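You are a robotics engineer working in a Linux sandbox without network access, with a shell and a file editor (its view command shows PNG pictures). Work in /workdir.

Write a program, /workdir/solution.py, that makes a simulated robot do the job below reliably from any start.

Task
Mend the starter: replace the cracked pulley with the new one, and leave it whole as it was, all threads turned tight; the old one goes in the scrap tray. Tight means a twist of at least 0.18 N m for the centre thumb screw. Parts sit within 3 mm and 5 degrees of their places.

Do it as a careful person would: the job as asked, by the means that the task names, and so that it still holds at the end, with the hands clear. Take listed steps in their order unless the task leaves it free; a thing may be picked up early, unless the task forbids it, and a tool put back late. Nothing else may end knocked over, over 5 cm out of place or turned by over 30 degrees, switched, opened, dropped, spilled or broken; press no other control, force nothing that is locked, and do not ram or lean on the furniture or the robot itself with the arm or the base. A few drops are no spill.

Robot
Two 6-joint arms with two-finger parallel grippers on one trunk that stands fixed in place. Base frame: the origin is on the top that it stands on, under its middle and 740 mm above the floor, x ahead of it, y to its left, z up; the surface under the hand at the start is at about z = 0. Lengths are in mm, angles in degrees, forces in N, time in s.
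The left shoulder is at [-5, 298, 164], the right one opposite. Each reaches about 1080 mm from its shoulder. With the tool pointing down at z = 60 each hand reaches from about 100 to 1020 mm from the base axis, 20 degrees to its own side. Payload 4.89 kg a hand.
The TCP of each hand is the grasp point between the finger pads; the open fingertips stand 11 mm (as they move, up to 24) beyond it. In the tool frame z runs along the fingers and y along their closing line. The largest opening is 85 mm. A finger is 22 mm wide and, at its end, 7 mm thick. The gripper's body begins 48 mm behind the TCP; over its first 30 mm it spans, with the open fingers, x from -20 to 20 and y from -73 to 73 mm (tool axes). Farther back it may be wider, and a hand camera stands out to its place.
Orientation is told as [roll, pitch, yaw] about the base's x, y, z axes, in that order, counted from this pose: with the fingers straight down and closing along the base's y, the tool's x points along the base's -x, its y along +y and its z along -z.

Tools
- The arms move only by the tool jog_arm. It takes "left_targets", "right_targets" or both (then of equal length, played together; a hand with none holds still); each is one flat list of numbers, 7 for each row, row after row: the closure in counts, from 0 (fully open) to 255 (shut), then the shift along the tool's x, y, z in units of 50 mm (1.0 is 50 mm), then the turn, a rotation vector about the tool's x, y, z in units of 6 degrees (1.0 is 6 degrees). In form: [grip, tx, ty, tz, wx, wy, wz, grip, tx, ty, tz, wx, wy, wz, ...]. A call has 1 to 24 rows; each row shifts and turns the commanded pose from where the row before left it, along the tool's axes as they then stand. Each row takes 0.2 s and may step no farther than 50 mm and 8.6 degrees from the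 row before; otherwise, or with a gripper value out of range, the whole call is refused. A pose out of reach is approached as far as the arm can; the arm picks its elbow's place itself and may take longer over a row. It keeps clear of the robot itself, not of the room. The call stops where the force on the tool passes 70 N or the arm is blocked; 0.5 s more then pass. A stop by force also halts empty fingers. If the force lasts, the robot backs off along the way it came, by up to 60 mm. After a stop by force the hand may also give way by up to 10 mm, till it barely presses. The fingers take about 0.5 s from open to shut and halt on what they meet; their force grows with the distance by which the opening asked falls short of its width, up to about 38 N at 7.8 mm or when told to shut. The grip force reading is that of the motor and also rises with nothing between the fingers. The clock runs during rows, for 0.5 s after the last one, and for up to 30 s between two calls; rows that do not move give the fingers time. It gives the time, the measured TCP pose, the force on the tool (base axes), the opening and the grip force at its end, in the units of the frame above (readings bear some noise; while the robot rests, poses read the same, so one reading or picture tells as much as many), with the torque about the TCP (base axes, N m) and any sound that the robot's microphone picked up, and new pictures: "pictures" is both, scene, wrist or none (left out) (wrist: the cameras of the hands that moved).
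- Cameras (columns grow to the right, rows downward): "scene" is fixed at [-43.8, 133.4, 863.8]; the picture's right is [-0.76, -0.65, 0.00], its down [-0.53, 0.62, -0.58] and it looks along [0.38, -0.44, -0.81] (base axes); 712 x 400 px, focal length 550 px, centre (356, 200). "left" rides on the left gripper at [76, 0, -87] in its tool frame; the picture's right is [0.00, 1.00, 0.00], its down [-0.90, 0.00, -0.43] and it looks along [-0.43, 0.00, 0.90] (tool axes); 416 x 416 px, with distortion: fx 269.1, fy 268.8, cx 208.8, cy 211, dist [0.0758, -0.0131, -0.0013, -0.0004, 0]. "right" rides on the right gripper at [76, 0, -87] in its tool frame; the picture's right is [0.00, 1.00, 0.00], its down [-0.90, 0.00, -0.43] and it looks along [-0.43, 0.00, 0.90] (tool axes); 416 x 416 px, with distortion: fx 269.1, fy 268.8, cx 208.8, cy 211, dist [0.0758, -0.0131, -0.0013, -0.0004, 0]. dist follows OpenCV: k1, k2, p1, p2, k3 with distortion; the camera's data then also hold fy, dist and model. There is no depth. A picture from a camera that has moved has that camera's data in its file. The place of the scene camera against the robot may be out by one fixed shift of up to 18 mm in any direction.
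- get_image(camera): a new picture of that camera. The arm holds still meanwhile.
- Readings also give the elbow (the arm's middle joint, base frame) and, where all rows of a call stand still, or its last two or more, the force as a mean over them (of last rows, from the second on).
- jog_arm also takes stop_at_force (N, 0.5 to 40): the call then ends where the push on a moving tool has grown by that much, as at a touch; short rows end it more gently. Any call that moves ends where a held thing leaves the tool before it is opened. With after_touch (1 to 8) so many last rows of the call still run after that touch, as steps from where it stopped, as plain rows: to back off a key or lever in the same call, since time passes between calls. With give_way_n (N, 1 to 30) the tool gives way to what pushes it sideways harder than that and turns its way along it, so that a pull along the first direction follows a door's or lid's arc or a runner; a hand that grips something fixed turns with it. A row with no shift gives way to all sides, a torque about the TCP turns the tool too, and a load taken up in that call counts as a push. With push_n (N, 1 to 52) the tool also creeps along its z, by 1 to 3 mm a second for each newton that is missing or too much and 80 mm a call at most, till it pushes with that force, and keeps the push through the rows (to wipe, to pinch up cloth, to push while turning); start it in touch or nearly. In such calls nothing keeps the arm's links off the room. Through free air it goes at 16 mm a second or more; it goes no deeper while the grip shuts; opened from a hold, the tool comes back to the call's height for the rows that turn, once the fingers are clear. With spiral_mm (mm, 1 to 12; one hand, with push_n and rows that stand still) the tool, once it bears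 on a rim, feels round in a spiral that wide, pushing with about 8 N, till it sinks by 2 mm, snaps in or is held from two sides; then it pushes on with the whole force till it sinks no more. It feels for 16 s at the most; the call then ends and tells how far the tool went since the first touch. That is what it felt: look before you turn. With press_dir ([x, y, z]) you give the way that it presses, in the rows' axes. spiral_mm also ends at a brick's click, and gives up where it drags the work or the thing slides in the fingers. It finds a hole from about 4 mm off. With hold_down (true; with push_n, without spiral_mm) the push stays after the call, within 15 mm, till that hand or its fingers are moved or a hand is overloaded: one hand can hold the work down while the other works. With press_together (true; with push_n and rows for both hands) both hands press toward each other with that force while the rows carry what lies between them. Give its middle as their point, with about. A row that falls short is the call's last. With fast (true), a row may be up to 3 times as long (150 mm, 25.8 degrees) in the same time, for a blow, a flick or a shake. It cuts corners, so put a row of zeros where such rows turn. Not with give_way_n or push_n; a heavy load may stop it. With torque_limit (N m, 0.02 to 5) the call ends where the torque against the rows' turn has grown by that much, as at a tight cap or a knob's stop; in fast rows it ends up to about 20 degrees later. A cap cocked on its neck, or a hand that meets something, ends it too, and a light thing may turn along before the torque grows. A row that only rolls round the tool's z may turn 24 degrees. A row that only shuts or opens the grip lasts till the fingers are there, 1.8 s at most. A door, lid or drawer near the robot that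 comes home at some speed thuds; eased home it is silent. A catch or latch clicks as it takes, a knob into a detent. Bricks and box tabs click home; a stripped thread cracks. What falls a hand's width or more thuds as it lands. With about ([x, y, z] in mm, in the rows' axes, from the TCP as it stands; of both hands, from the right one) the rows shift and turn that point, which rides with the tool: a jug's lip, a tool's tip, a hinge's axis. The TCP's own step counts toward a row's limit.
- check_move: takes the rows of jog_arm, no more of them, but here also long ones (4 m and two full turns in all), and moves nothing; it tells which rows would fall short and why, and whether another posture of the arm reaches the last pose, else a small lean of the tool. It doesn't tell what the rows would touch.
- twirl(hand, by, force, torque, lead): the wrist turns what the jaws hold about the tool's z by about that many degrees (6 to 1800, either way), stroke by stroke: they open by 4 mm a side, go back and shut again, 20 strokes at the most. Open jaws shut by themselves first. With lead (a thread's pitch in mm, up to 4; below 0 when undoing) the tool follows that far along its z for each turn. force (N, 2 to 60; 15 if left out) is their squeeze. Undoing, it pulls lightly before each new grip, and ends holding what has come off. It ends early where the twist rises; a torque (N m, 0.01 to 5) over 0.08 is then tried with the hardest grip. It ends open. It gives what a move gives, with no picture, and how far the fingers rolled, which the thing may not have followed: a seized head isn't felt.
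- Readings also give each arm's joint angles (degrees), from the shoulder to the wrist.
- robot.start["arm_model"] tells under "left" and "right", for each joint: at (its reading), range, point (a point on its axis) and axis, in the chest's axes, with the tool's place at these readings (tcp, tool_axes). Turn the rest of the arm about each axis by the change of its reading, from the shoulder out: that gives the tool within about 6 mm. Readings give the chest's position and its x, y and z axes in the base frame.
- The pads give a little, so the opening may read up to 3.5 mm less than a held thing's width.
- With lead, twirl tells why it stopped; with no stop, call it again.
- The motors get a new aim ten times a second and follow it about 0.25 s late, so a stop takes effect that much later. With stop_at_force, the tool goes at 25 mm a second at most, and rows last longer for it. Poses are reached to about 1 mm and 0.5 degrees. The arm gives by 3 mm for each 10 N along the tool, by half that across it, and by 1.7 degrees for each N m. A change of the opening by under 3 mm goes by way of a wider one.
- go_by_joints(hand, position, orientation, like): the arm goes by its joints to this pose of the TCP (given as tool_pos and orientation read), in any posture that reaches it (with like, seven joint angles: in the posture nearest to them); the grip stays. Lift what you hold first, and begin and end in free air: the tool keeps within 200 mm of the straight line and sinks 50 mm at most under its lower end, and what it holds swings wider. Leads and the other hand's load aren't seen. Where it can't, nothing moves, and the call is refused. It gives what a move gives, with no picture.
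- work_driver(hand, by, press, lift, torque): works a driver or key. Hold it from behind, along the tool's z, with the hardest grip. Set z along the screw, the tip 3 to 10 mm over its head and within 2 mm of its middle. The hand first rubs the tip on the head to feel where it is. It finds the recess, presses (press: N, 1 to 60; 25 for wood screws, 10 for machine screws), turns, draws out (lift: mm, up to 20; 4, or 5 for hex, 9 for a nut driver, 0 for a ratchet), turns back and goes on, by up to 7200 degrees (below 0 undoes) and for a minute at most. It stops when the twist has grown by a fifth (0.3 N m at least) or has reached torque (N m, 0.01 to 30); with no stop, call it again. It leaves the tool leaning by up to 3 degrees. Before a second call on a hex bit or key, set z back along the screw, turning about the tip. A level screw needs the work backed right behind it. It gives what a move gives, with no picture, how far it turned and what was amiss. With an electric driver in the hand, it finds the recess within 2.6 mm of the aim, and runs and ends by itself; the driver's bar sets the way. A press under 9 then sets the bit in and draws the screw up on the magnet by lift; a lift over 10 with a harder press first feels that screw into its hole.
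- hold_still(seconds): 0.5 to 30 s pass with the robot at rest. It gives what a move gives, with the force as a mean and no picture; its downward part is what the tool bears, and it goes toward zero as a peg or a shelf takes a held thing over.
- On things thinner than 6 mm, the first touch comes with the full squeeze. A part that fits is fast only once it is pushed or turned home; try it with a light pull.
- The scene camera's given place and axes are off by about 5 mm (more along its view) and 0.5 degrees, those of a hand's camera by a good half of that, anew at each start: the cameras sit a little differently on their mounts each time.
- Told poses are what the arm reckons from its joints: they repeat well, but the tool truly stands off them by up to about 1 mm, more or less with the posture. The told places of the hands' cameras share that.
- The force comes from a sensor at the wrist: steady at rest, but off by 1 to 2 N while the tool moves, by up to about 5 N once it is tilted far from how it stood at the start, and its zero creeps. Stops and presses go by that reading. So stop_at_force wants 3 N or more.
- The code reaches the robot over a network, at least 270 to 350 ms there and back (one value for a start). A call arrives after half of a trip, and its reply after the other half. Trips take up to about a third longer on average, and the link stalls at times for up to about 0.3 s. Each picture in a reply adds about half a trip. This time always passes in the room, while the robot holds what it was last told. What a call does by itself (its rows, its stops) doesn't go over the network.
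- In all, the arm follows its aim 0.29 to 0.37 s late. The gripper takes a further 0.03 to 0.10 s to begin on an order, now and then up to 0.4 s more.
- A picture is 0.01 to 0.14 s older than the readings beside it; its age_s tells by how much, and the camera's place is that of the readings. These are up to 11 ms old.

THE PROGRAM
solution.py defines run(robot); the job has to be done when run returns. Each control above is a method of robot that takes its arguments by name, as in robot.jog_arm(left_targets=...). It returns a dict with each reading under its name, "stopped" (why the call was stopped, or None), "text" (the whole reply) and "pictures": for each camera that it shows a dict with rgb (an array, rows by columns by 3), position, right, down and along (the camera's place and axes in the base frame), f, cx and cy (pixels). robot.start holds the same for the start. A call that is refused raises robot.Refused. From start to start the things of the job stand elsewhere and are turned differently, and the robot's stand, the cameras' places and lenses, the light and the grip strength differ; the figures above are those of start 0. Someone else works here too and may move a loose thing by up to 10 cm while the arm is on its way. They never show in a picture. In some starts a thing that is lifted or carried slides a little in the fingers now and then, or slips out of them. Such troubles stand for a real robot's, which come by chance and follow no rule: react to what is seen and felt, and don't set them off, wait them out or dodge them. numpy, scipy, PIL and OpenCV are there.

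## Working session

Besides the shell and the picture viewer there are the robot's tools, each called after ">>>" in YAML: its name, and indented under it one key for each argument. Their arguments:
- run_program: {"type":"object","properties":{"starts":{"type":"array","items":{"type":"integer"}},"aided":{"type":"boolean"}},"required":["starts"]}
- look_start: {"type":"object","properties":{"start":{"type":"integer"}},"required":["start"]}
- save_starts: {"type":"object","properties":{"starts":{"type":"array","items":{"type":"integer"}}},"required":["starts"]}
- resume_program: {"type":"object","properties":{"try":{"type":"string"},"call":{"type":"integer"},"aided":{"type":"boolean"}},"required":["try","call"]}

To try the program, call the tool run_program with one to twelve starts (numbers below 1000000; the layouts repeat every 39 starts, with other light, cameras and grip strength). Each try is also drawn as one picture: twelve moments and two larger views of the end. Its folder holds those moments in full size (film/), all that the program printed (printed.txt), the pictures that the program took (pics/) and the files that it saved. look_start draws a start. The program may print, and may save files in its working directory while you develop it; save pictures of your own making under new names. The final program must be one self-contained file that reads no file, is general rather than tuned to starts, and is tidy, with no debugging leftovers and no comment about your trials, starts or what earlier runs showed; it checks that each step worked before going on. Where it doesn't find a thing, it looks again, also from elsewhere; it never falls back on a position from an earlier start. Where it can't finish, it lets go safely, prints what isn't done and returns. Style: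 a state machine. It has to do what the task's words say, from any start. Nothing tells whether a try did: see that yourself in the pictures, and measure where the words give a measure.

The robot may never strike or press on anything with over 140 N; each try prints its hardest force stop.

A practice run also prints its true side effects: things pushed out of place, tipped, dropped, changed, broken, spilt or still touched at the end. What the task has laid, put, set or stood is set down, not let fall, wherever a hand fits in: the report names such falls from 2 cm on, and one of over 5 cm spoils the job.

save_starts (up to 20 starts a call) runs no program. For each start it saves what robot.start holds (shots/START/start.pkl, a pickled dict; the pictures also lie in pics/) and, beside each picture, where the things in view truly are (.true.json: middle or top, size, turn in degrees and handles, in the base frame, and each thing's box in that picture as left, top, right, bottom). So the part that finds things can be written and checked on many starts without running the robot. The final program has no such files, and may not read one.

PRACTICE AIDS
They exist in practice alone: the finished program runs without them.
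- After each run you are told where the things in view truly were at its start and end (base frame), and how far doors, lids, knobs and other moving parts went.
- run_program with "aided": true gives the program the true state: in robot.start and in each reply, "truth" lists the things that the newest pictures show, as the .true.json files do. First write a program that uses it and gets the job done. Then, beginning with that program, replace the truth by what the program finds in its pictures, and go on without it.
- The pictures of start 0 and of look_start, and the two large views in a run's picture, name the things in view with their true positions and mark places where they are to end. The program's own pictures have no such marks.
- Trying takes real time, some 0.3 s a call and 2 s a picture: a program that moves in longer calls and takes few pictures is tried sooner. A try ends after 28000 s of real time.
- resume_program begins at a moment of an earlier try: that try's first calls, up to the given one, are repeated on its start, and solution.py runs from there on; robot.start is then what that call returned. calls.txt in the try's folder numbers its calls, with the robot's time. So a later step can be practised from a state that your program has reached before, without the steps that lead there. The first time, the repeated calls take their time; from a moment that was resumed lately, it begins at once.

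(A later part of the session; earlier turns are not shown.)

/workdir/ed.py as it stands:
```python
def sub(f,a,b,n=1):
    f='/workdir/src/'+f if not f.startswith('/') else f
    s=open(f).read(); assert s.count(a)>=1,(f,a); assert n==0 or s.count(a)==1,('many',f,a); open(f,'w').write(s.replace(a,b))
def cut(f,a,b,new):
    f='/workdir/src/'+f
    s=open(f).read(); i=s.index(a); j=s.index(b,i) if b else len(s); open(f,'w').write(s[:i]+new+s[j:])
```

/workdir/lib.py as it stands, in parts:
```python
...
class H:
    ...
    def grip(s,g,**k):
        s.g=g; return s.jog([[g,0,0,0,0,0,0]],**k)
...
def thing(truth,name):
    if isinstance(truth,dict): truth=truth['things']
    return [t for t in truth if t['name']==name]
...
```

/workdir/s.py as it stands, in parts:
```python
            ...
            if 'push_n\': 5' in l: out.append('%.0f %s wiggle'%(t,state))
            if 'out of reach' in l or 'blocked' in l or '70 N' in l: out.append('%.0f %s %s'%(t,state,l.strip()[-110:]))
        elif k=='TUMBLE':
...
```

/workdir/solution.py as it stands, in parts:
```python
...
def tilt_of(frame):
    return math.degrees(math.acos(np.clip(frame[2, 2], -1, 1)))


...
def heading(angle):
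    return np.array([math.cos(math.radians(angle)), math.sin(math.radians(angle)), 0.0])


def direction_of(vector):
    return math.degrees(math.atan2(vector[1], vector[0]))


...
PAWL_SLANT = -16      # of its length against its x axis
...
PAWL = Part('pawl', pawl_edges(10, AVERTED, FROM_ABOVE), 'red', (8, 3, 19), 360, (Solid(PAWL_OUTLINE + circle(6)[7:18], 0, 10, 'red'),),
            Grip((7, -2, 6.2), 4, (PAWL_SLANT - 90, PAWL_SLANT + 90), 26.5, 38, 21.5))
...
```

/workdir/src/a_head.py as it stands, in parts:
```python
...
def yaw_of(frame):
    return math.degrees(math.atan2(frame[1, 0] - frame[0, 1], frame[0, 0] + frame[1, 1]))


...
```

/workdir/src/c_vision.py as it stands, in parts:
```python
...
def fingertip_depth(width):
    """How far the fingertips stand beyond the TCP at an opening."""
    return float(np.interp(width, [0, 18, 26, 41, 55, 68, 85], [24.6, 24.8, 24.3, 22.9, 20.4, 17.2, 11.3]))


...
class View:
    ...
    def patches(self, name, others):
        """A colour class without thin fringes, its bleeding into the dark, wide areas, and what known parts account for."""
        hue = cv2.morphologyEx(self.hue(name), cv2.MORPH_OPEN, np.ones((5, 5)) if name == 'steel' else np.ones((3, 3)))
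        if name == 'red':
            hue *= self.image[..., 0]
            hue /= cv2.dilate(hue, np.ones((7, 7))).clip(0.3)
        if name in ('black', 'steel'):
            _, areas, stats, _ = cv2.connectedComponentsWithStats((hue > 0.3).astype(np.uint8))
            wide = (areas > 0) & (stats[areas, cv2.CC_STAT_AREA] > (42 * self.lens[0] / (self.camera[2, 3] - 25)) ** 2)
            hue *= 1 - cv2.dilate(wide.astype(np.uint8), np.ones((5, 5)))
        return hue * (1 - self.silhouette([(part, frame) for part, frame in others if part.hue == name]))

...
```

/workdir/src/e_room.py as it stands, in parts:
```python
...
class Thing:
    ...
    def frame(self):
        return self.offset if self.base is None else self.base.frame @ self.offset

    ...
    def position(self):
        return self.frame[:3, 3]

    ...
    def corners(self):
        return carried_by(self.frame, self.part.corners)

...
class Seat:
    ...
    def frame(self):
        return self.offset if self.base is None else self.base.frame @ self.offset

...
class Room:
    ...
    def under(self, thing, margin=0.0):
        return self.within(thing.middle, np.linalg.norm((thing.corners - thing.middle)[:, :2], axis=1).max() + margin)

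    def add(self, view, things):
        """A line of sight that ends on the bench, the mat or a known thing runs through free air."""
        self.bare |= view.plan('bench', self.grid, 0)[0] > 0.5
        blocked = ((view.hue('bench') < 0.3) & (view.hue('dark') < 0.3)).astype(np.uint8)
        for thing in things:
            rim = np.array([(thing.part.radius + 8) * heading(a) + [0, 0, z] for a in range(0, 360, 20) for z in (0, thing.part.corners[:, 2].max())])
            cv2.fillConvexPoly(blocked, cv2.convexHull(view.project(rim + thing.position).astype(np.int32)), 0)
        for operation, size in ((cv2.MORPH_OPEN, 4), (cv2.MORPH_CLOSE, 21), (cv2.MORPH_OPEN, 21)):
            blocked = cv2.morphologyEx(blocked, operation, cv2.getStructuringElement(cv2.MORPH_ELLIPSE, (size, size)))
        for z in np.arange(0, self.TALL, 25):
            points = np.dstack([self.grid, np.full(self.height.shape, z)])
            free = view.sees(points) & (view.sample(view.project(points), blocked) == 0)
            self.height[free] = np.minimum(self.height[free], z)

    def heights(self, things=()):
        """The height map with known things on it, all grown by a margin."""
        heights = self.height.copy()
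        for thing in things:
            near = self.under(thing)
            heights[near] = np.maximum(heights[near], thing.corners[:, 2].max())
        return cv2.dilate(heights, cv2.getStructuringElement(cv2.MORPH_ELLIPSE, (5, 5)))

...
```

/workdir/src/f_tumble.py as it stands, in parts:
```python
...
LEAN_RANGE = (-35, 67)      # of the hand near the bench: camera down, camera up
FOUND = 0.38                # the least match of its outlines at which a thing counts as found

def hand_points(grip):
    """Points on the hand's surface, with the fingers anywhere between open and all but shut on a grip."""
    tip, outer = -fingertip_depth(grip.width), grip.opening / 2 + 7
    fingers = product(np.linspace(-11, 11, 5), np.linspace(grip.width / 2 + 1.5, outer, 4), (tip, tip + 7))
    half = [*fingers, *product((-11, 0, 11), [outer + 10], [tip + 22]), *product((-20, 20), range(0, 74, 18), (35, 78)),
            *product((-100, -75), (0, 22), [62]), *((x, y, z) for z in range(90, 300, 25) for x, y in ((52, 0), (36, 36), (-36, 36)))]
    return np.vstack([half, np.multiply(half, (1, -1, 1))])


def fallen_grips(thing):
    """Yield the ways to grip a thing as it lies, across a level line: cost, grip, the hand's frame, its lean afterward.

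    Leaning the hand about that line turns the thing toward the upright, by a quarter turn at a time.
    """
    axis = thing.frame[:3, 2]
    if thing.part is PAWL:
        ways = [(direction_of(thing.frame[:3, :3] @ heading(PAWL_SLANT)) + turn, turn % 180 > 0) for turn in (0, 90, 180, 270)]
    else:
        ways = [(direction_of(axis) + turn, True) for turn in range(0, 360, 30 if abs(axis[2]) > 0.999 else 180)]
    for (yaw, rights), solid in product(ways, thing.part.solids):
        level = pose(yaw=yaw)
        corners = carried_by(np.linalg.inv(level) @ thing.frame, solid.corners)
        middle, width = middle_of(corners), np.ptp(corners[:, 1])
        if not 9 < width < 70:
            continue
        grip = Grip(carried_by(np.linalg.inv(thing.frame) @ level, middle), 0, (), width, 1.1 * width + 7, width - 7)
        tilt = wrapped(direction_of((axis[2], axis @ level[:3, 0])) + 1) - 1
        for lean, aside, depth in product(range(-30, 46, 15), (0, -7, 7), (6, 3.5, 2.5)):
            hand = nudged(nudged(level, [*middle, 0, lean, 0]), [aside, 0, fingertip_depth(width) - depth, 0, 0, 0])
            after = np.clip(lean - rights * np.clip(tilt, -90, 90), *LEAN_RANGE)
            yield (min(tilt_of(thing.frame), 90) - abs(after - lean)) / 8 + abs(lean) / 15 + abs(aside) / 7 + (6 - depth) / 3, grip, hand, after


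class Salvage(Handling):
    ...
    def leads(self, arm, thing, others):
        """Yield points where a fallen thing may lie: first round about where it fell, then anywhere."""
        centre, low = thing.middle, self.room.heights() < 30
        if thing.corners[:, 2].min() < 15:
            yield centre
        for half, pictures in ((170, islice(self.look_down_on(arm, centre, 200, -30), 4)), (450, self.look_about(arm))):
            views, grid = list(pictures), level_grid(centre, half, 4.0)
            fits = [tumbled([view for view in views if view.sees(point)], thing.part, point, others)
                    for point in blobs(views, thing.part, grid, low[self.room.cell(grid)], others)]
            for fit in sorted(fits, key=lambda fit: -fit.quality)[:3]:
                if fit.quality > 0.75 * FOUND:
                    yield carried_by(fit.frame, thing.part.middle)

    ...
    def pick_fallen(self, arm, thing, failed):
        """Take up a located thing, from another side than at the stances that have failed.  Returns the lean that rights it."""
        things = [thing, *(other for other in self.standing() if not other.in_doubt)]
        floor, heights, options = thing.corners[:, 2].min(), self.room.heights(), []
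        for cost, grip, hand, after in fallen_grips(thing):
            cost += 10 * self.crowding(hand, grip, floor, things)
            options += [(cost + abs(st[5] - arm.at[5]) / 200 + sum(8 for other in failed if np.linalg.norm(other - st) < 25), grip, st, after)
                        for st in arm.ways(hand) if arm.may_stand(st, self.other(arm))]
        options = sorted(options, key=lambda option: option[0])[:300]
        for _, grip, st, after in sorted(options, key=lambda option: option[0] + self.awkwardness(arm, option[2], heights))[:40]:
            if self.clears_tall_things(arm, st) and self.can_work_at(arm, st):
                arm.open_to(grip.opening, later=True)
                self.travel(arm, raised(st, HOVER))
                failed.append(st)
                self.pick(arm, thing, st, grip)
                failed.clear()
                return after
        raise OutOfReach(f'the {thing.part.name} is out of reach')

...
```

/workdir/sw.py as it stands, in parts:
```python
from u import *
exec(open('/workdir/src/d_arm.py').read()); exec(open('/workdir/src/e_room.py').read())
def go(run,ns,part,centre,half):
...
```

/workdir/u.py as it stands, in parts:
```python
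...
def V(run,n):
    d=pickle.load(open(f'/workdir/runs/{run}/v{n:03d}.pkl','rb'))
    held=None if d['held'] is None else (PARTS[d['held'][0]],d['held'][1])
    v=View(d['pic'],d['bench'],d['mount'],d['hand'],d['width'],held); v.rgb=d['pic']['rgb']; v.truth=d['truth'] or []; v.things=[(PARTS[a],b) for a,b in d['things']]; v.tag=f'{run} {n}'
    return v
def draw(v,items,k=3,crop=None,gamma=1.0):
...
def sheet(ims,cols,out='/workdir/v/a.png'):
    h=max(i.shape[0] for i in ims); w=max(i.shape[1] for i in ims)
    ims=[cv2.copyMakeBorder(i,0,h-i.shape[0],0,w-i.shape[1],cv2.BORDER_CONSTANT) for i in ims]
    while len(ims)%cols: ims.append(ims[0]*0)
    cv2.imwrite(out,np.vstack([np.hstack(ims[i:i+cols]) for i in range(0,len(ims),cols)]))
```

```bash
cd /workdir; python s.py 025 | cut -c1-135 | grep -v "wiggle\|slide\|norec" | sed 's/ [01]\.[0-9][0-9]\/[01]\.[0-9][0-9]//g'
```

```text
== start0 t=601 chk 25 last fit_pawls
    263 induced drop of pawl u 0.82 [ 281.6 -343.7 82.3 -0. -0.1 -181.1]
    268 T:fit_pawls the pawl slipped out of the fingers
    320 ready False tilt 0
    320   loc pawl v31 q0.54 [ 279.7 -342.1 30.4] tilt 0 ERR [0.7 1.9 0.4] {[279, -344, 30], T0}
    336 picked w 12.0/12.1 lean -0 -> 0 in hand [-0.3 0. 3.2]
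    346 set down [ 270.1 -225.4 71.7 -0.1 -0.1 -89.9]
    365 ready True tilt 0
    365   loc pawl v35 q0.41 [ 269.9 -226.2 5.2] tilt 13 ERR [-0.1 -0.2 0.2] {[270, -226, 5], T0}
    408 induced drop of pawl u 0.57 [ 240.9 -262.8 81.3 -0. -0. -181.4]
    413 T:fit_pawls the pawl slipped out of the fingers
    464 ready False tilt 180
    464   loc pawl v47 q0.54 [ 270.6 -265.4 7.9] tilt 152 ERR [ 0.6 -0.4 0.9] {[270, -265, 7], T167}
    480 picked w 27.2/26.9 lean 0 -> 67 in hand [7. 0. 3.7]
    501 set down [ 254.5 -229.4 67.1 -0. 67. -165.1]
    518 ready False tilt 90
    518   loc pawl v51 q0.51 [ 265.6 -227.1 5.9] tilt 34 ERR [0.6 0.9 0.9] {[265, -228, 5], T90}
    535 picked w 26.4/26.8 lean -0 -> 67 in hand [0. 0. 4.3]
    549 set down [ 252.5 -229.7 64.2 0.1 67.1 -164.9]
    565 ready True tilt 0
    565   loc pawl v55 q0.47 [ 267.3 -225.6 5.3] tilt 27 ERR [1.3 0.4 0.3] {[266, -226, 5], T0}
    601 reached fit_plate
== start1 t=696 chk 180 last fit_pawls
    262 induced drop of pawl u 0.68 [ 303.2 -315.2 82.6 -0. 0.1 -135.4]
    271 T:fit_pawls the pawl slipped out of the fingers
    323 ready False tilt 180
    323   loc pawl v31 q0.56 [ 302.4 -284.4 8.5] tilt 180 ERR [ 0.4 -0.4 0.5] {[302, -284, 8], T180}
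    336 picked w 26.4/26.9 lean 0 -> 67 in hand [-0.2 0. 3.7]
    381 set down [ 220.4 -221.1 68.5 -0.1 59.5 30. ]
    399 ready False tilt 90
    399   loc pawl v35 q0.49 [ 212.7 -227.2 4.9] tilt 100 ERR [ 0.7 0.8 -0.1] {[212, -228, 5], T90}
    416 picked w 26.4/26.8 lean -0 -> 67 in hand [-0.1 0. 3.6]
    438 set down [ 220.7 -221.4 68. -0.4 59.3 29.7]
    456 ready True tilt 0
    456   loc pawl v39 q0.44 [ 206.5 -225.7 5.9] tilt 31 ERR [0.5 0.3 0.9] {[206, -226, 5], T0}
    496 induced drop of pawl u 0.11 [ 283.7 -218. 76.5 -0. 0.1 -175.7]
    502 T:fit_pawls the pawl slipped out of the fingers
    542 ready False tilt 90
    542   loc pawl v51 q0.65 [ 289.7 -227.6 28.2] tilt 94 ERR [0.7 0.4 0.2] {[289, -228, 28], T90}
    557 picked w 26.4/26.7 lean -15 -> 67 in hand [-6.9 0. 3.4]
    592 set down [ 184.2 -229.7 68. 0.2 52. -180.1]
    609 ready False tilt 90
    609   loc pawl v55 q0.50 [ 199.9 -232.9 4.9] tilt 96 ERR [ 0.9 0.1 -0.1] {[199, -233, 5], T90}
    622 picked w 26.4/26.8 lean 0 -> 67 in hand [-0. 0. 3.6]
    644 set down [ 219.5 -220.9 66.4 0.1 59.4 30.2]
    663 ready True tilt 0
    663   loc pawl v59 q0.45 [ 207.9 -224.2 6. ] tilt 31 ERR [-0.1 0.8 1. ] {[208, -225, 5], T0}
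    696 reached fit_plate
== start3 t=712 chk 13 last fit_pawls
    46 calibrate_left oached as far as the arm can: row 9 (row 9: the arm would meet the other arm; short by 3.0 mm and 3.0 degrees)
    290 induced drop of pawl u 0.78 [ 225. -354.7 82. 0. 0. -196.3]
    294 T:fit_pawls the pawl slipped out of the fingers
    340 ready False tilt 90
    340   loc pawl v31 q0.51 [ 221.6 -334.3 9. ] tilt 89 ERR [-0.4 -0.3 1. ] {[222, -334, 8], T90}
    353 T:right_fallen the fingers met something on their way down
    374 ready False tilt 90
    374   loc pawl v35 q0.53 [ 222. -334.2 8.9] tilt 91 ERR [-0. -0.2 0.9] {[222, -334, 8], T90}
    384 T:right_fallen the fingers met something on their way down
    403 ready False tilt 90
    403   loc pawl v39 q0.50 [ 221.6 -334.2 8.8] tilt 86 ERR [-0.4 -0.2 0.8] {[222, -334, 8], T90}
    417 picked w 10.1/10.0 lean 0 -> 0 in hand [0. 0. 3.2]
    428 set down [ 230.1 -279.7 71.4 -0.1 -0.1 -180.1]
    449 ready False tilt 90
    449   loc pawl v43 q0.43 [ 232.1 -281.6 5.7] tilt 73 ERR [ 0.1 -1.6 0.7] {[232, -280, 5], T90}
    469 picked w 26.3/26.8 lean -0 -> 67 in hand [-0.6 0. 3.6]
    479 right_fallen lower over 8.7
    481 set down [ 242.8 -262.1 75.1 -0.1 59.2 45. ]
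    501 ready True tilt 0
    501   loc pawl v47 q0.42 [ 237.4 -275.8 4.8] tilt 14 ERR [ 0.4 0.2 -0.2] {[237, -276, 5], T0}
    533 pawl turn 74 lean -12 [ 167. -94. 50.2 -0. -12. -196. ]
    546 induced drop of pawl u 0.00 [ 167.2 -94.2 71.9 0. -12.1 -196.7]
    550 T:fit_pawls the pawl slipped out of the fingers
    599 ready False tilt 0
    599   loc pawl v59 q0.55 [163.2 -93.9 27.8] tilt 0 ERR [ 0.2 -0.9 0.8] {[163, -93, 27], T0}
    613 picked w 12.0/12.1 lean -0 -> 0 in hand [-0.5 -0. 1.8]
    624 set down [ 229.7 -180.2 73.2 0.1 -0.1 -105.1]
    643 ready True tilt 0
    643   loc pawl v63 q0.42 [ 231.3 -180.7 5.4] tilt 78 ERR [ 1.3 -0.7 0.4] {[230, -180, 5], T0}
    648 pawl turn 74 lean -12 [ 233.4 -180.6 28.2 -0. -12. -196.1]
    667 T:fit_pawls the fingers did not close on the pawl
    677 pawl turn 74 lean -12 [ 233.9 -180.5 28.2 -0. -12. -196.4]
    688 pawl turn 74 lean -12 [ 155.7 -171.2 28.2 -0. -12. -160.6]
    712 reached fit_plate
== start4 t=766 chk 0 last fit_pawls
    229 T:fit_pulley the new pulley slipped out of the fingers
    286 ready False tilt 0
    286   loc new_pulley v28 q0.54 [ 260.6 -164.9 18. ] tilt 0 ERR [-1.4 0.1 2. ] {[262, -165, 16], T0}
    300 picked w 56.2/56.9 lean 0 -> 0 in hand [-0. 0. 1.8]
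    304 T:right_fallen the new pulley slipped out of the fingers
    358 ready True tilt 0
    358   loc new_pulley v36 q0.53 [ 151. -184.2 18. ] tilt 0 ERR [-1. 0.8 2. ] {[152, -185, 16], T0}
    404 induced drop of pawl u 0.55 [ 257.3 -216.4 79. 0.1 0.1 -96. ]
    410 T:fit_pawls the pawl slipped out of the fingers
    448 ready False tilt 0
    448   loc pawl v48 q0.43 [ 258.7 -219.8 4.9] tilt 12 ERR [-0.3 0.2 -0.1] {[259, -220, 5], T0}
    461 picked w 11.8/12.1 lean 0 -> 0 in hand [-0.2 0. 3.5]
    471 set down [ 284.5 -235. 71.5 0.1 0.2 -180.1]
    498 ready True tilt 0
    498   loc pawl v52 q0.45 [ 285.1 -235.7 5.5] tilt 65 ERR [-0.9 0.3 0.5] {[286, -236, 5], T0}
    541 induced drop of pawl u 0.08 [ 208.4 -45.9 74.8 0. -0.1 -169.2]
    545 T:fit_pawls the pawl slipped out of the fingers
    582 ready False tilt 180
    582   loc pawl v64 q0.63 [236.4 -40. 28.7] tilt 161 ERR [-0.6 -0. -0.3] {[237, -40, 29], T160}
    597 picked w 26.6/26.9 lean -0 -> 67 in hand [-6.9 0. 3.5]
    610 set down [319.6 -72.3 64.4 0. 67.1 -90. ]
    631 ready False tilt 180
    631   loc pawl v68 q0.43 [327.3 -41.9 5. ] tilt 82 ERR [-0.7 0.1 0. ] {[328, -42, 5], T180}
    644 picked w 26.3/26.9 lean 0 -> 67 in hand [6.7 0. 3.3]
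    663 set down [320.4 -66.3 66.8 -0.2 67.1 -90.1]
    684 ready False tilt 90
    684   loc pawl v72 q0.54 [319.8 -52.4 5.1] tilt 99 ERR [-0.2 -0.4 0.1] {[320, -52, 5], T90}
    700 picked w 26.3/26.8 lean -0 -> 67 in hand [0.5 0. 3.5]
    713 set down [319.7 -68.7 64.5 -0. 67. -90. ]
    735 ready True tilt 0
    735   loc pawl v76 q0.45 [320.2 -55.5 4.8] tilt 98 ERR [ 0.2 -0.5 -0.2] {[320, -55, 5], T0}
    766 reached fit_plate
== start16 t=1023 chk 0 last give_up
    250 induced drop of pawl u 0.18 [274.9 -49. 76.6 -0. -0.1 -15.3]
    254 T:fit_pawls the pawl slipped out of the fingers
    309 ready False tilt 0
    309   loc pawl v31 q0.39 [317.7 -99.9 5.5] tilt 11 ERR [1.7 1.1 0.5] {[316, -101, 5], T0}
    319 T:right_fallen the fingers met something on their way down
    345 ready False tilt 0
    345   loc pawl v35 q0.46 [317.2 -99.9 6.3] tilt 12 ERR [1.2 1.1 1.3] {[316, -101, 5], T0}
    356 T:right_fallen the fingers met something on their way down
    465 T:find_fallen the pawl is not to be found
    465   loc pawl v54 q0.11 [ 236.3 -387.5 73.3] tilt 20 ERR [ -79.7 -286.5 68.3] {[316, -101, 5], T0}
    554 ready False tilt 0
    554   loc pawl v66 q0.40 [ 317.6 -100.5 5.6] tilt 0 ERR [1.6 0.5 0.6] {[316, -101, 5], T0}
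    565 T:right_fallen the fingers met something on their way down
    590 ready False tilt 0
    590   loc pawl v70 q0.43 [317.3 -99.9 6.4] tilt 15 ERR [1.3 1.1 1.4] {[316, -101, 5], T0}
    601 T:right_fallen the fingers met something on their way down
    710 T:find_fallen the pawl is not to be found
    710   loc pawl v89 q0.40 [ 296.6 -530.9 55.9] tilt 45 ERR [ -19.4 -429.9 50.9] {[316, -101, 5], T0}
    797 ready False tilt 0
    797   loc pawl v101 q0.40 [ 317.6 -100.4 5.5] tilt 10 ERR [1.6 0.6 0.5] {[316, -101, 5], T0}
    810 T:right_fallen the fingers met something on their way down
    919 T:find_fallen the pawl is not to be found
    919   loc pawl v120 q0.41 [ 308.2 -531.9 55.4] tilt 45 ERR [ -7.8 -430.9 50.4] {[316, -101, 5], T0}
    1009 ready False tilt 0
    1009   loc pawl v132 q0.40 [ 317.7 -100.3 5.4] tilt 10 ERR [1.7 0.7 0.4] {[316, -101, 5], T0}
    1020 T:right_fallen the fingers met something on their way down
== start19 t=596 chk 0 last fit_pawls
    259 induced drop of pawl u 0.97 [ 323.9 -360. 82.1 0.2 0. -25.6]
    263 T:fit_pawls the pawl slipped out of the fingers
    317 ready False tilt 0
    317   loc pawl v31 q0.43 [ 242.7 -229.4 5.1] tilt 17 ERR [-1.3 0.6 0.1] {[244, -230, 5], T0}
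    332 picked w 26.4/26.9 lean -0 -> 0 in hand [-7.1 0. 3.8]
    342 set down [ 316.5 -143.6 71. -0.1 -0. -30.1]
    366 ready True tilt 0
    366   loc pawl v35 q0.44 [ 311.5 -141.5 4.4] tilt 9 ERR [ 0.5 -0.5 -0.6] {[311, -141, 5], T0}
    407 induced drop of pawl u 0.90 [ 285. -327.3 82.3 -0.3 -0. -205.9]
    412 T:fit_pawls the pawl slipped out of the fingers
    464 ready False tilt 90
    464   loc pawl v47 q0.51 [ 278.6 -288.3 8.7] tilt 88 ERR [-0.4 0.7 0.7] {[279, -289, 8], T90}
    480 picked w 10.0/10.0 lean 0 -> 0 in hand [-0.1 0. 2.5]
    491 set down [ 314.7 -140.6 73.5 0. -0.1 -45.2]
    515 ready False tilt 90
    515   loc pawl v51 q0.48 [ 315.3 -140.9 4.7] tilt 88 ERR [ 0.3 0.1 -0.3] {[315, -141, 5], T90}
    534 picked w 26.4/26.8 lean -0 -> 67 in hand [-0.2 0. 3.5]
    546 set down [ 328.5 -127.7 66.5 -0.1 59.6 45. ]
    564 ready True tilt 0
    564   loc pawl v55 q0.46 [ 316.1 -134.9 5.7] tilt 30 ERR [-0.9 0.1 0.7] {[317, -135, 5], T0}
    596 reached fit_plate
== start23 t=563 chk 0 last fit_pawls
    269 induced drop of pawl u 0.06 [ 296.6 -161.6 75.3 -0.1 -0. -189.5]
    277 T:fit_pawls the pawl slipped out of the fingers
    330 ready False tilt 180
    330   loc pawl v31 q0.54 [ 321.2 -158.9 18.2] tilt 170 ERR [-0.8 0.1 0.2] {[322, -159, 18], T180}
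    344 picked w 26.4/26.9 lean -0 -> 67 in hand [-7.2 0. 4.1]
    358 set down [329.5 -75.5 70.7 0.1 59.5 -90. ]
    378 ready True tilt 0
    378   loc pawl v35 q0.48 [333.2 -71.1 4.7] tilt 13 ERR [ 0.2 -0.1 -0.3] {[333, -71, 5], T0}
    424 induced drop of pawl u 0.57 [ 301.2 -244.8 81.4 -0.2 0.2 -116.9]
    432 T:fit_pawls the pawl slipped out of the fingers
    486 ready False tilt 0
    486   loc pawl v47 q0.54 [ 297.3 -246.8 8.8] tilt 0 ERR [-0.7 1.2 0.8] {[298, -248, 8], T0}
    501 picked w 26.8/26.9 lean -0 -> 0 in hand [6.9 0. 4. ]
    512 set down [ 207.1 -63.6 70.7 -0.2 -0. -104.9]
    532 ready True tilt 0
    532   loc pawl v51 q0.46 [205.5 -69.8 4.9] tilt 98 ERR [-0.5 0.2 -0.1] {[206, -70, 5], T0}
    563 reached fit_plate
== start27 t=992 chk 0 last fit_pawls
    266 induced drop of pawl u 0.07 [241.5 -66.7 74.9 0. -0. -26.3]
    270 T:fit_pawls the pawl slipped out of the fingers
    324 ready False tilt 180
    324   loc pawl v31 q0.47 [ 289.4 -154.7 5.2] tilt 80 ERR [ 0.4 -0.7 0.2] {[289, -154, 5], T180}
    339 picked w 26.4/26.9 lean -0 -> 67 in hand [6.7 0. 4.3]
    352 set down [ 322.2 -128.3 66.2 0. 66.9 -120.1]
    376 ready False tilt 90
    376   loc pawl v35 q0.54 [ 328.8 -117.3 5.6] tilt 99 ERR [-0.2 -0.3 -0.4] {[329, -117, 6], T90}
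    390 right_fallen ol passed its limit at 70 N (the readings are from after the stop); the commanded pose is now the measured one
    392 right_fallen 6, -117.4, 74.4] [0.3, 0.2, -123.0] F [0.9, -0.6, 0.6] Mz 0.01 w 36.5 0.1 stops so far: 1, the hardest at 70 N
    392 T:right_fallen the fingers did not close on the pawl
    395 find_fallen , -57.9, 78.8] [-0.3, -0.1, -123.0] F [0.7, -1.2, 1.0] Mz 0.02 w 85.1 0.1 stops so far: 1, the hardest at 70 N
    401 find_fallen .8, -144.4, 80.3] [0.0, 0.1, 157.1] F [0.2, -0.8, 0.2] Mz 0.05 w 85.1 0.1 stops so far: 1, the hardest at 70 N
    408 find_fallen 83.4, -72.8, 90.3] [0.0, 0.1, -51.1] F [1.3, 0.3, 0.6] Mz 0.03 w 85.1 0.2 stops so far: 1, the hardest at 70 N
    409 find_fallen 7.5, -69.0, 81.9] [0.0, 0.1, -43.2] F [1.0, -0.3, 0.9] Mz 0.05 w 85.1 0.0 stops so far: 1, the hardest at 70 N
    414 find_fallen 73.1, -159.0, 81.9] [0.2, 0.1, 36.8] F [0.6, 0.2, 0.7] Mz 0.02 w 85.1 0.2 stops so far: 1, the hardest at 70 N
    414 ready False tilt 90
    414   loc pawl v39 q0.54 [ 327.2 -116.8 5.5] tilt 98 ERR [ 0.2 0.2 -0.5] {[327, -117, 6], T90}
    423 right_fallen  -112.9, 73.9] [0.2, -30.1, -123.1] F [1.0, 0.1, 0.2] Mz -0.06 w 36.0 0.0 stops so far: 1, the hardest at 70 N
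    425 right_fallen 113.1, 58.3] [0.2, -30.1, -123.1] F [1.2, -0.4, -0.3] Mz -0.08 w 36.0 0.1 stops so far: 1, the hardest at 70 N
    427 right_fallen 112.5, 28.4] [0.2, -30.1, -123.1] F [0.9, -0.1, -0.2] Mz -0.05 w 36.0 0.1 stops so far: 1, the hardest at 70 N
    430 right_fallen 113.1, 31.7] [-0.3, -29.9, -122.9] F [1.6, 0.7, 4.4] Mz -0.07 w 22.1 10.7 stops so far: 1, the hardest at 70 N
    432 right_fallen -113.1, 74.4] [-0.3, -29.9, -122.9] F [1.1, 0.2, -0.7] Mz -0.1 w 36.5 0.0 stops so far: 1, the hardest at 70 N
    432 T:right_fallen the fingers did not close on the pawl
    436 find_fallen , -58.6, 81.0] [-0.1, 0.0, -122.9] F [0.3, -0.7, -0.3] Mz 0.03 w 85.1 0.0 stops so far: 1, the hardest at 70 N
    442 find_fallen , -144.4, 80.6] [-0.3, -0.1, 156.8] F [0.4, -0.6, 0.7] Mz 0.05 w 85.1 0.0 stops so far: 1, the hardest at 70 N
    449 find_fallen 2.0, -73.3, 88.4] [0.0, 0.0, -50.9] F [0.1, -0.3, 0.3] Mz 0.03 w 85.1 0.1 stops so far: 1, the hardest at 70 N
    450 find_fallen 6.0, -70.0, 80.2] [0.0, 0.0, -43.0] F [1.3, -0.5, 0.7] Mz 0.03 w 85.1 0.1 stops so far: 1, the hardest at 70 N
    455 find_fallen 1.3, -159.6, 80.2] [0.1, 0.0, 36.9] F [1.9, -0.2, 0.0] Mz 0.04 w 85.1 0.0 stops so far: 1, the hardest at 70 N
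    455 ready False tilt 90
    455   loc pawl v43 q0.55 [ 323.9 -115.4 5.5] tilt 97 ERR [-0.1 -0.4 -0.5] {[324, -115, 6], T90}
    461 right_fallen 7, -106.7, 71.6] [0.1, 45.2, 57.6] F [1.4, 0.7, -0.8] Mz -0.09 w 36.0 0.0 stops so far: 1, the hardest at 70 N
    463 right_fallen .7, -106.6, 56.8] [0.1, 45.2, 57.6] F [1.7, 0.0, 0.0] Mz -0.13 w 36.0 0.0 stops so far: 1, the hardest at 70 N
    465 right_fallen 8, -106.5, 26.4] [0.1, 45.2, 57.6] F [1.6, 0.1, -0.3] Mz -0.15 w 36.0 0.2 stops so far: 1, the hardest at 70 N
    467 right_fallen 9, -106.5, 26.6] [0.1, 45.2, 57.6] F [1.6, 0.4, 0.2] Mz -0.12 w 25.9 23.9 stops so far: 1, the hardest at 70 N
    469 right_fallen , -107.0, 38.9] [0.1, 45.2, 57.6] F [1.3, 0.4, -0.9] Mz -0.11 w 25.9 24.8 stops so far: 1, the hardest at 70 N
    469 picked w 25.9/26.7 lean 45 -> -35 in hand [6.8 0. 2.3]
    472 right_fallen  70 N | stopped in row 4 (left hand): the held thing left the tool; the commanded pose is now the measured one
    472 T:right_fallen the pawl slipped out of the fingers
    476 find_fallen 5, -140.6, 199.6] [-0.2, 0.4, 57.8] F [0.9, -0.2, 0.1] Mz 0.03 w 85.1 0.1 stops so far: 1, the hardest at 70 N
    481 find_fallen , -103.9, 199.8] [0.0, 0.1, -22.5] F [0.8, -0.5, -0.4] Mz 0.04 w 85.1 0.1 stops so far: 1, the hardest at 70 N
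    486 find_fallen -96.9, 199.4] [-0.1, -0.1, -142.5] F [0.5, -0.7, -0.1] Mz 0.05 w 85.1 0.1 stops so far: 1, the hardest at 70 N
    490 find_fallen , -86.4, 199.5] [-0.3, 0.1, -102.4] F [0.8, -0.3, 0.2] Mz 0.03 w 85.1 0.1 stops so far: 1, the hardest at 70 N
    496 find_fallen 1, -17.1, 81.9] [-0.3, 0.1, -102.4] F [0.3, -0.1, 0.1] Mz 0.03 w 85.1 0.0 stops so far: 1, the hardest at 70 N
    501 find_fallen 23.9, -88.3, 81.4] [0.0, 0.0, 177.5] F [1.0, 0.1, 0.8] Mz 0.03 w 85.1 0.1 stops so far: 1, the hardest at 70 N
    508 find_fallen .7, -58.0, 81.6] [0.1, -0.2, -22.4] F [0.7, -0.8, 0.6] Mz 0.04 w 85.1 0.0 stops so far: 1, the hardest at 70 N
    512 find_fallen 4, -144.5, 81.6] [-0.1, -0.1, 57.6] F [0.3, 0.6, -0.5] Mz 0.04 w 85.1 0.0 stops so far: 1, the hardest at 70 N
    512 ready False tilt 90
    512   loc pawl v51 q0.48 [253. -84.4 5.4] tilt 78 ERR [-0. 0.6 0.4] {[253, -85, 5], T90}
    520 right_fallen , -85.7, 72.9] [0.1, -14.8, -43.1] F [0.7, -0.8, -0.3] Mz 0.01 w 36.8 0.2 stops so far: 1, the hardest at 70 N
    521 right_fallen , -84.9, 58.3] [-0.1, -15.3, -43.0] F [1.1, -1.1, 0.4] Mz 0.06 w 36.8 0.0 stops so far: 1, the hardest at 70 N
    524 right_fallen , -85.5, 27.4] [-0.1, -15.3, -43.0] F [2.1, -0.6, 0.3] Mz 0.01 w 36.8 0.0 stops so far: 1, the hardest at 70 N
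    526 right_fallen  -85.5, 27.4] [-0.1, -15.3, -43.0] F [1.5, -0.9, 0.4] Mz 0.02 w 26.4 24.7 stops so far: 1, the hardest at 70 N
    528 right_fallen  -85.2, 39.1] [-0.1, -15.3, -43.0] F [1.2, -1.2, -1.4] Mz 0.0 w 26.4 25.0 stops so far: 1, the hardest at 70 N
    528 picked w 26.4/26.8 lean -15 -> 67 in hand [-6.9 0. 4.2]
    534 right_fallen 5, -106.2, 68.1] [0.2, 67.0, -90.1] F [-1.2, 1.7, 3.4] Mz 0.0 w 26.4 25.2 stops so far: 1, the hardest at 70 N
    537 right_fallen , -106.1, 23.8] [0.2, 67.0, -90.0] F [-1.3, 2.2, 3.4] Mz 0.02 w 26.4 24.8 stops so far: 1, the hardest at 70 N
    539 right_fallen l changed by as much as was asked; the commanded pose now lies on the row's line, as far along as the tool got
    541 right_fallen , -106.4, 64.6] [0.1, 67.0, -90.1] F [-1.6, 2.0, 3.3] Mz -0.03 w 36.0 0.1 stops so far: 1, the hardest at 70 N
    541 set down [ 309.8 -106.4 64.6 0. 67. -90.2]
    545 find_fallen .9, -15.1, 93.3] [0.0, 0.1, -90.3] F [0.8, -0.2, -0.3] Mz 0.03 w 85.1 0.0 stops so far: 1, the hardest at 70 N
    550 find_fallen 7.5, -73.2, 92.7] [0.1, 0.1, -170.1] F [0.7, 0.3, 0.0] Mz 0.02 w 85.1 0.1 stops so far: 1, the hardest at 70 N
    556 find_fallen .1, -72.0, 92.5] [0.1, -0.2, -10.1] F [0.6, -1.1, 0.0] Mz 0.03 w 85.1 0.1 stops so far: 1, the hardest at 70 N
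    561 find_fallen 4.6, -150.8, 92.5] [0.3, 0.0, 69.8] F [0.4, -0.2, 0.8] Mz 0.04 w 85.1 0.0 stops so far: 1, the hardest at 70 N
    565 find_fallen .8, -112.3, 199.8] [0.3, 0.0, 69.8] F [0.2, 0.5, -0.1] Mz 0.01 w 85.1 0.1 stops so far: 1, the hardest at 70 N
    570 find_fallen 3, -79.0, 200.2] [-0.2, -0.1, -10.2] F [0.8, 0.0, 0.5] Mz 0.03 w 85.1 0.2 stops so far: 1, the hardest at 70 N
    577 find_fallen 6, -99.1, 199.9] [-0.1, -0.1, 158.0] F [0.4, 0.4, 0.3] Mz 0.04 w 85.1 0.0 stops so far: 1, the hardest at 70 N
    578 find_fallen 3, -99.8, 199.9] [-0.1, 0.0, 150.0] F [0.5, -0.2, 0.1] Mz 0.03 w 85.1 0.2 stops so far: 1, the hardest at 70 N
```

```bash
cd /workdir && sed -i "s/or '70 N' in l/or 'passed its limit' in l/" s.py; for s in 3 16; do grep -B3 "fingers met" runs/025_start$s/log.txt | grep stop_at | sed 's/  */ /g' | cut -c1-130; done; grep -B3 -A1 "passed its limit" runs/025_start27/log.txt | sed 's/  */ /g' | cut -c1-170;  grep -B4 "did not close" runs/025_start3/log.txt | sed 's/  */ /g' | cut -c1-170
cat > /tmp/a.py <<'E'
import sys; sys.path.insert(0,'/workdir')
from u import *
ims=[draw(V('025_start3',n),[],k=1) for n in (28,29,30,31)]+[draw(V('025_start16',n),[],k=1) for n in (28,29,30,31)]
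sheet(ims,4)
print([(p.name,f[:3,3],round(yaw_of(f))) for p,f in V('025_start16',31).things])
E
python /tmp/a.py
```

```text
 351.4 jog l 8 {'stop_at_force': 7} [220.7, -333.8, 38.4] [0.2, -0.1, 47.4] F [0.0, -0.9, 0.2] Mz -0.02 w 36.4 0.0 stopped in row 
 382.9 jog l 7 {'stop_at_force': 7} [221.3, -333.6, 38.1] [0.0, 0.1, -133.7] F [-0.1, -0.6, 0.1] Mz -0.02 w 37.2 0.0 stopped in ro
 318.0 jog l 8 {'stop_at_force': 7} [309.1, -99.7, 42.6] [0.2, 0.0, -13.0] F [0.1, -0.1, 1.2] Mz 0.01 w 36.4 0.1 stopped in row 5 
 354.7 jog l 7 {'stop_at_force': 7} [309.1, -99.8, 42.7] [0.0, -0.2, 167.2] F [0.0, 0.6, 1.6] Mz 0.0 w 36.0 0.2 stopped in row 4 (
 563.5 jog l 8 {'stop_at_force': 7} [309.9, -99.5, 42.7] [0.2, -0.1, -13.4] F [-0.3, 0.7, 1.1] Mz 0.0 w 36.4 0.0 stopped in row 5 
 600.1 jog l 7 {'stop_at_force': 7} [309.7, -99.2, 42.6] [0.0, 0.0, 167.3] F [0.1, 0.8, 1.5] Mz 0.01 w 36.4 0.0 stopped in row 4 (
 808.6 jog l 7 {'stop_at_force': 7} [318.5, -101.9, 43.3] [0.0, -30.0, 166.2] F [0.2, 0.3, 0.1] Mz 0.08 w 36.4 0.1 stopped in row 
1018.4 jog l 8 {'stop_at_force': 7} [309.0, -99.5, 42.7] [0.0, -0.1, -13.7] F [-0.1, 0.7, 1.3] Mz 0.03 w 36.8 0.2 stopped in row 5
 384.8 jog l 24 [328.3, -116.9, 72.5] [0.0, -0.2, -123.0] F [1.0, -0.3, 0.2] Mz 0.01 w 36.0 0.0 
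 386.3 jog l 2 [328.3, -116.8, 56.7] [-0.1, -0.2, -123.0] F [1.3, -0.3, 1.6] Mz 0.04 w 36.0 0.1 
 388.7 jog l 7 {'stop_at_force': 7} [328.7, -117.2, 27.1] [0.0, -0.2, -123.0] F [0.1, -0.7, 0.4] Mz 0.0 w 36.0 0.0 
 390.0 jog l 4 [328.8, -117.9, 30.7] [0.3, 0.2, -123.0] F [1.3, -0.8, 6.0] Mz 0.03 w 20.8 2.0 stops so far: 1, the hardest at 70 N | stopped in row 1 (left hand): the for
 391.8 jog l 3 [328.6, -117.4, 74.4] [0.3, 0.2, -123.0] F [0.9, -0.6, 0.6] Mz 0.01 w 36.5 0.1 stops so far: 1, the hardest at 70 N
 660.6 jog l 2 [234.1, -180.3, 57.9] [0.1, -11.9, 163.5] F [0.3, -0.4, 0.1] Mz -0.03 w 38.1 0.1 
 663.0 jog l 7 {'stop_at_force': 7} [233.8, -179.9, 27.8] [0.1, -11.9, 163.5] F [0.3, -0.1, 0.1] Mz -0.03 w 38.1 0.1 
 664.9 jog l 4 [233.7, -179.9, 27.8] [0.2, -11.8, 163.5] F [0.0, -0.5, 0.1] Mz -0.05 w 20.7 0.1 
 666.6 jog l 3 [234.0, -180.6, 72.9] [0.0, -12.1, 163.5] F [0.4, -0.2, 0.1] Mz -0.04 w 38.1 0.1 
 666.6 TROUBLE fit_pawls the fingers did not close on the pawl
[('housing', array([ 272.37, -281.4 ,    3.  ]), -83), ('new pulley', array([ 272.83, -281.67,   12.  ]), -83), ('screw stand', array([345.77, -79.33,   0.  ]), 90), ('cracked pulley', array([254.44,   4.78,   0.  ]), -89), ('friction plate', array([439.39, -45.01,   0.  ]), 30), ('thumb screw', array([345.65, -78.99,   8.  ]), 30), ('pawl', array([235.45,   4.54,  22.  ]), 91)]
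```

View /workdir/v/a.png

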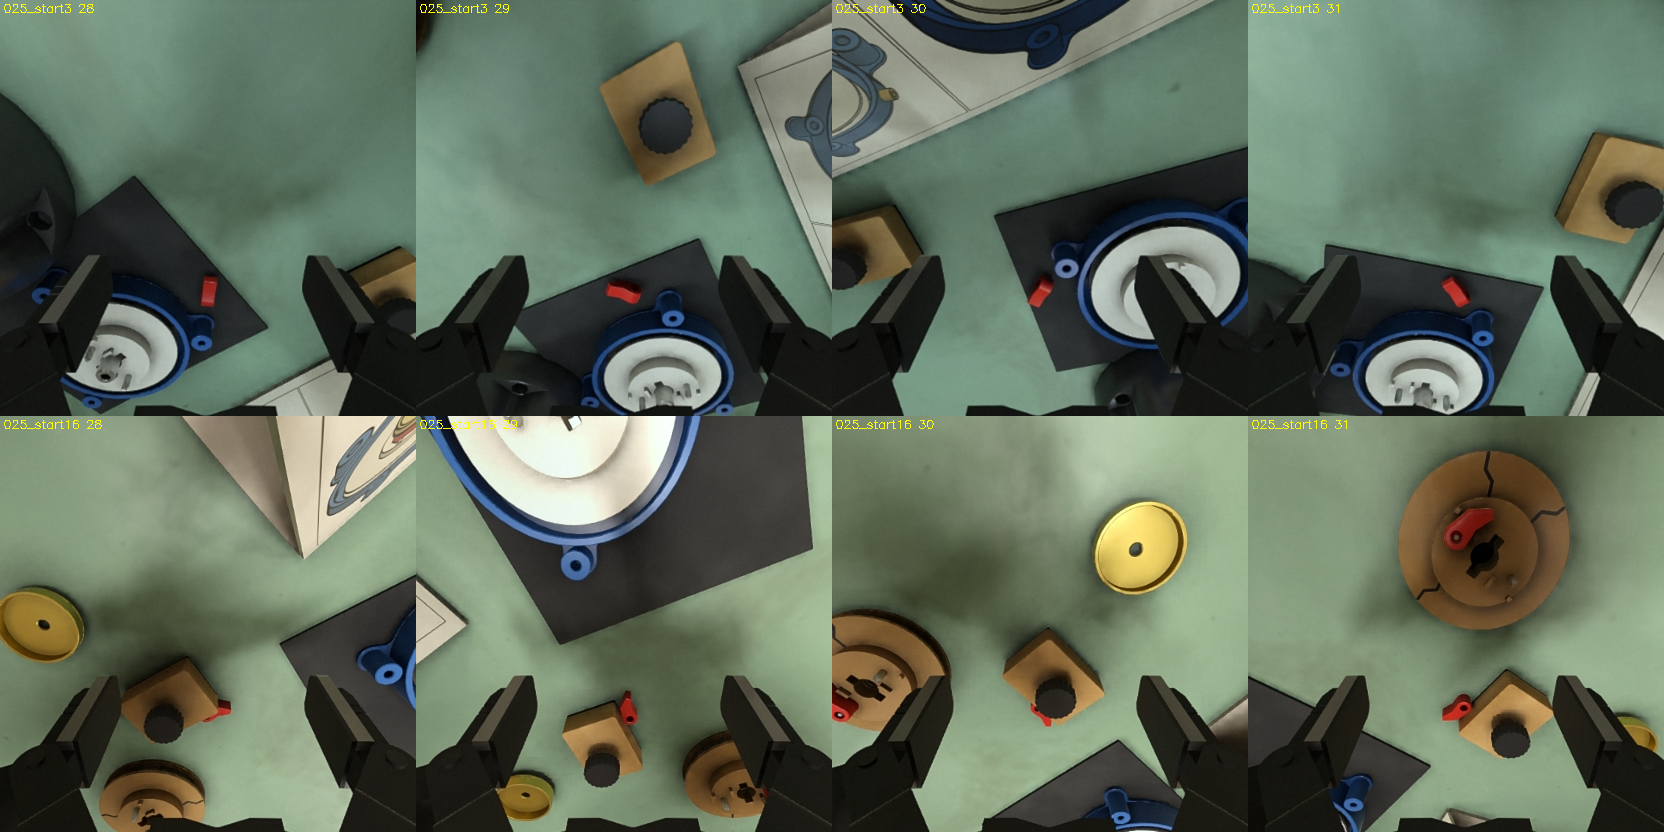

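```bash
cd /workdir && cat > /tmp/e.py <<'E'
import sys; sys.path.insert(0,'/workdir')
from ed import *
sub('c_vision.py',"if name in ('black', 'steel'):","if name in ('red', 'black', 'steel'):")
sub('f_tumble.py','FOUND = 0.38','FOUND = 0.35')
sub('f_tumble.py','0.75 * FOUND','0.8 * FOUND')
cut('f_tumble.py','    tip, outer = ','    return np.vstack([half','''    tip, outer, across = -fingertip_depth(grip.width), grip.opening / 2 + 7, np.linspace(-11, 11, 5)
    half = [*product(across, np.linspace(grip.width / 2 + 1.5, outer, 4), (tip, tip + 6)),
            *((x, outer + 0.8 * (z - 6), tip + z) for x in across for z in (10, 14, 18, 23, 28)),
            *product((-20, 20), range(0, 74, 18), (35, 78)), *product((-100, -75), (0, 22), [62]),
            *((x, y, z) for z in range(90, 300, 25) for x, y in ((52, 0), (36, 36), (-36, 36)))]
''')
cut('f_tumble.py','    axis = thing.frame[:3, 2]','        level = pose','''    axis, needed = thing.frame[:3, 2], min(tilt_of(thing.frame), 62 if thing.part is PAWL else 90)
    if thing.part is PAWL:
        along = direction_of(thing.frame[:3, :3] @ heading(PAWL_SLANT))
        ways = [(along + turn + skew, turn % 180 > 0, abs(skew) / 4) for turn in (0, 90, 180, 270) for skew in (0, -14, 14)]
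    else:
        ways = [(direction_of(axis) + turn, True, 0) for turn in range(0, 360, 30 if abs(axis[2]) > 0.999 else 180)]
    for (yaw, rights, cost), solid in product(ways, thing.part.solids):
''')
sub('f_tumble.py','(6, 3.5, 2.5)','(6, 4.4, 3.4, 2.4)')
sub('f_tumble.py','yield (min(tilt_of(thing.frame), 90) - abs(after - lean)) / 8 + abs(lean) / 15 + abs(aside) / 7 + (6 - depth) / 3,','yield cost + max(0, needed - abs(after - lean)) / 8 + abs(lean) / 15 + abs(aside) / 5 + (6 - depth) / 2,')
sub('f_tumble.py','thing.corners[:, 2].min(), self.room.heights(), []','thing.corners[:, 2].min() - 1, self.room.heights(), []')
sub('e_room.py','''        for thing in things:
            rim =''','''        for thing in things:
            if thing.position[2] == 0:
                self.bare |= self.under(thing, 10)
            rim =''')
E
python /tmp/e.py; ./build.sh y_drop y_screw; sed -n '/^def hand_points/,/^class Salvage/p' solution.py
```

```text
1874 solution.py
def hand_points(grip):
    """Points on the hand's surface, with the fingers anywhere between open and all but shut on a grip."""
    tip, outer, across = -fingertip_depth(grip.width), grip.opening / 2 + 7, np.linspace(-11, 11, 5)
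    half = [*product(across, np.linspace(grip.width / 2 + 1.5, outer, 4), (tip, tip + 6)),
            *((x, outer + 0.8 * (z - 6), tip + z) for x in across for z in (10, 14, 18, 23, 28)),
            *product((-20, 20), range(0, 74, 18), (35, 78)), *product((-100, -75), (0, 22), [62]),
            *((x, y, z) for z in range(90, 300, 25) for x, y in ((52, 0), (36, 36), (-36, 36)))]
    return np.vstack([half, np.multiply(half, (1, -1, 1))])


def fallen_grips(thing):
    """Yield the ways to grip a thing as it lies, across a level line: cost, grip, the hand's frame, its lean afterward.

    Leaning the hand about that line turns the thing toward the upright, by a quarter turn at a time.
    """
    axis, needed = thing.frame[:3, 2], min(tilt_of(thing.frame), 62 if thing.part is PAWL else 90)
    if thing.part is PAWL:
        along = direction_of(thing.frame[:3, :3] @ heading(PAWL_SLANT))
        ways = [(along + turn + skew, turn % 180 > 0, abs(skew) / 4) for turn in (0, 90, 180, 270) for skew in (0, -14, 14)]
    else:
        ways = [(direction_of(axis) + turn, True, 0) for turn in range(0, 360, 30 if abs(axis[2]) > 0.999 else 180)]
    for (yaw, rights, cost), solid in product(ways, thing.part.solids):
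        level = pose(yaw=yaw)
        corners = carried_by(np.linalg.inv(level) @ thing.frame, solid.corners)
        middle, width = middle_of(corners), np.ptp(corners[:, 1])
        if not 9 < width < 70:
            continue
        grip = Grip(carried_by(np.linalg.inv(thing.frame) @ level, middle), 0, (), width, 1.1 * width + 7, width - 7)
        tilt = wrapped(direction_of((axis[2], axis @ level[:3, 0])) + 1) - 1
        for lean, aside, depth in product(range(-30, 46, 15), (0, -7, 7), (6, 4.4, 3.4, 2.4)):
            hand = nudged(nudged(level, [*middle, 0, lean, 0]), [aside, 0, fingertip_depth(width) - depth, 0, 0, 0])
            after = np.clip(lean - rights * np.clip(tilt, -90, 90), *LEAN_RANGE)
            yield cost + max(0, needed - abs(after - lean)) / 8 + abs(lean) / 15 + abs(aside) / 5 + (6 - depth) / 2, grip, hand, after


class Salvage(Handling):
```

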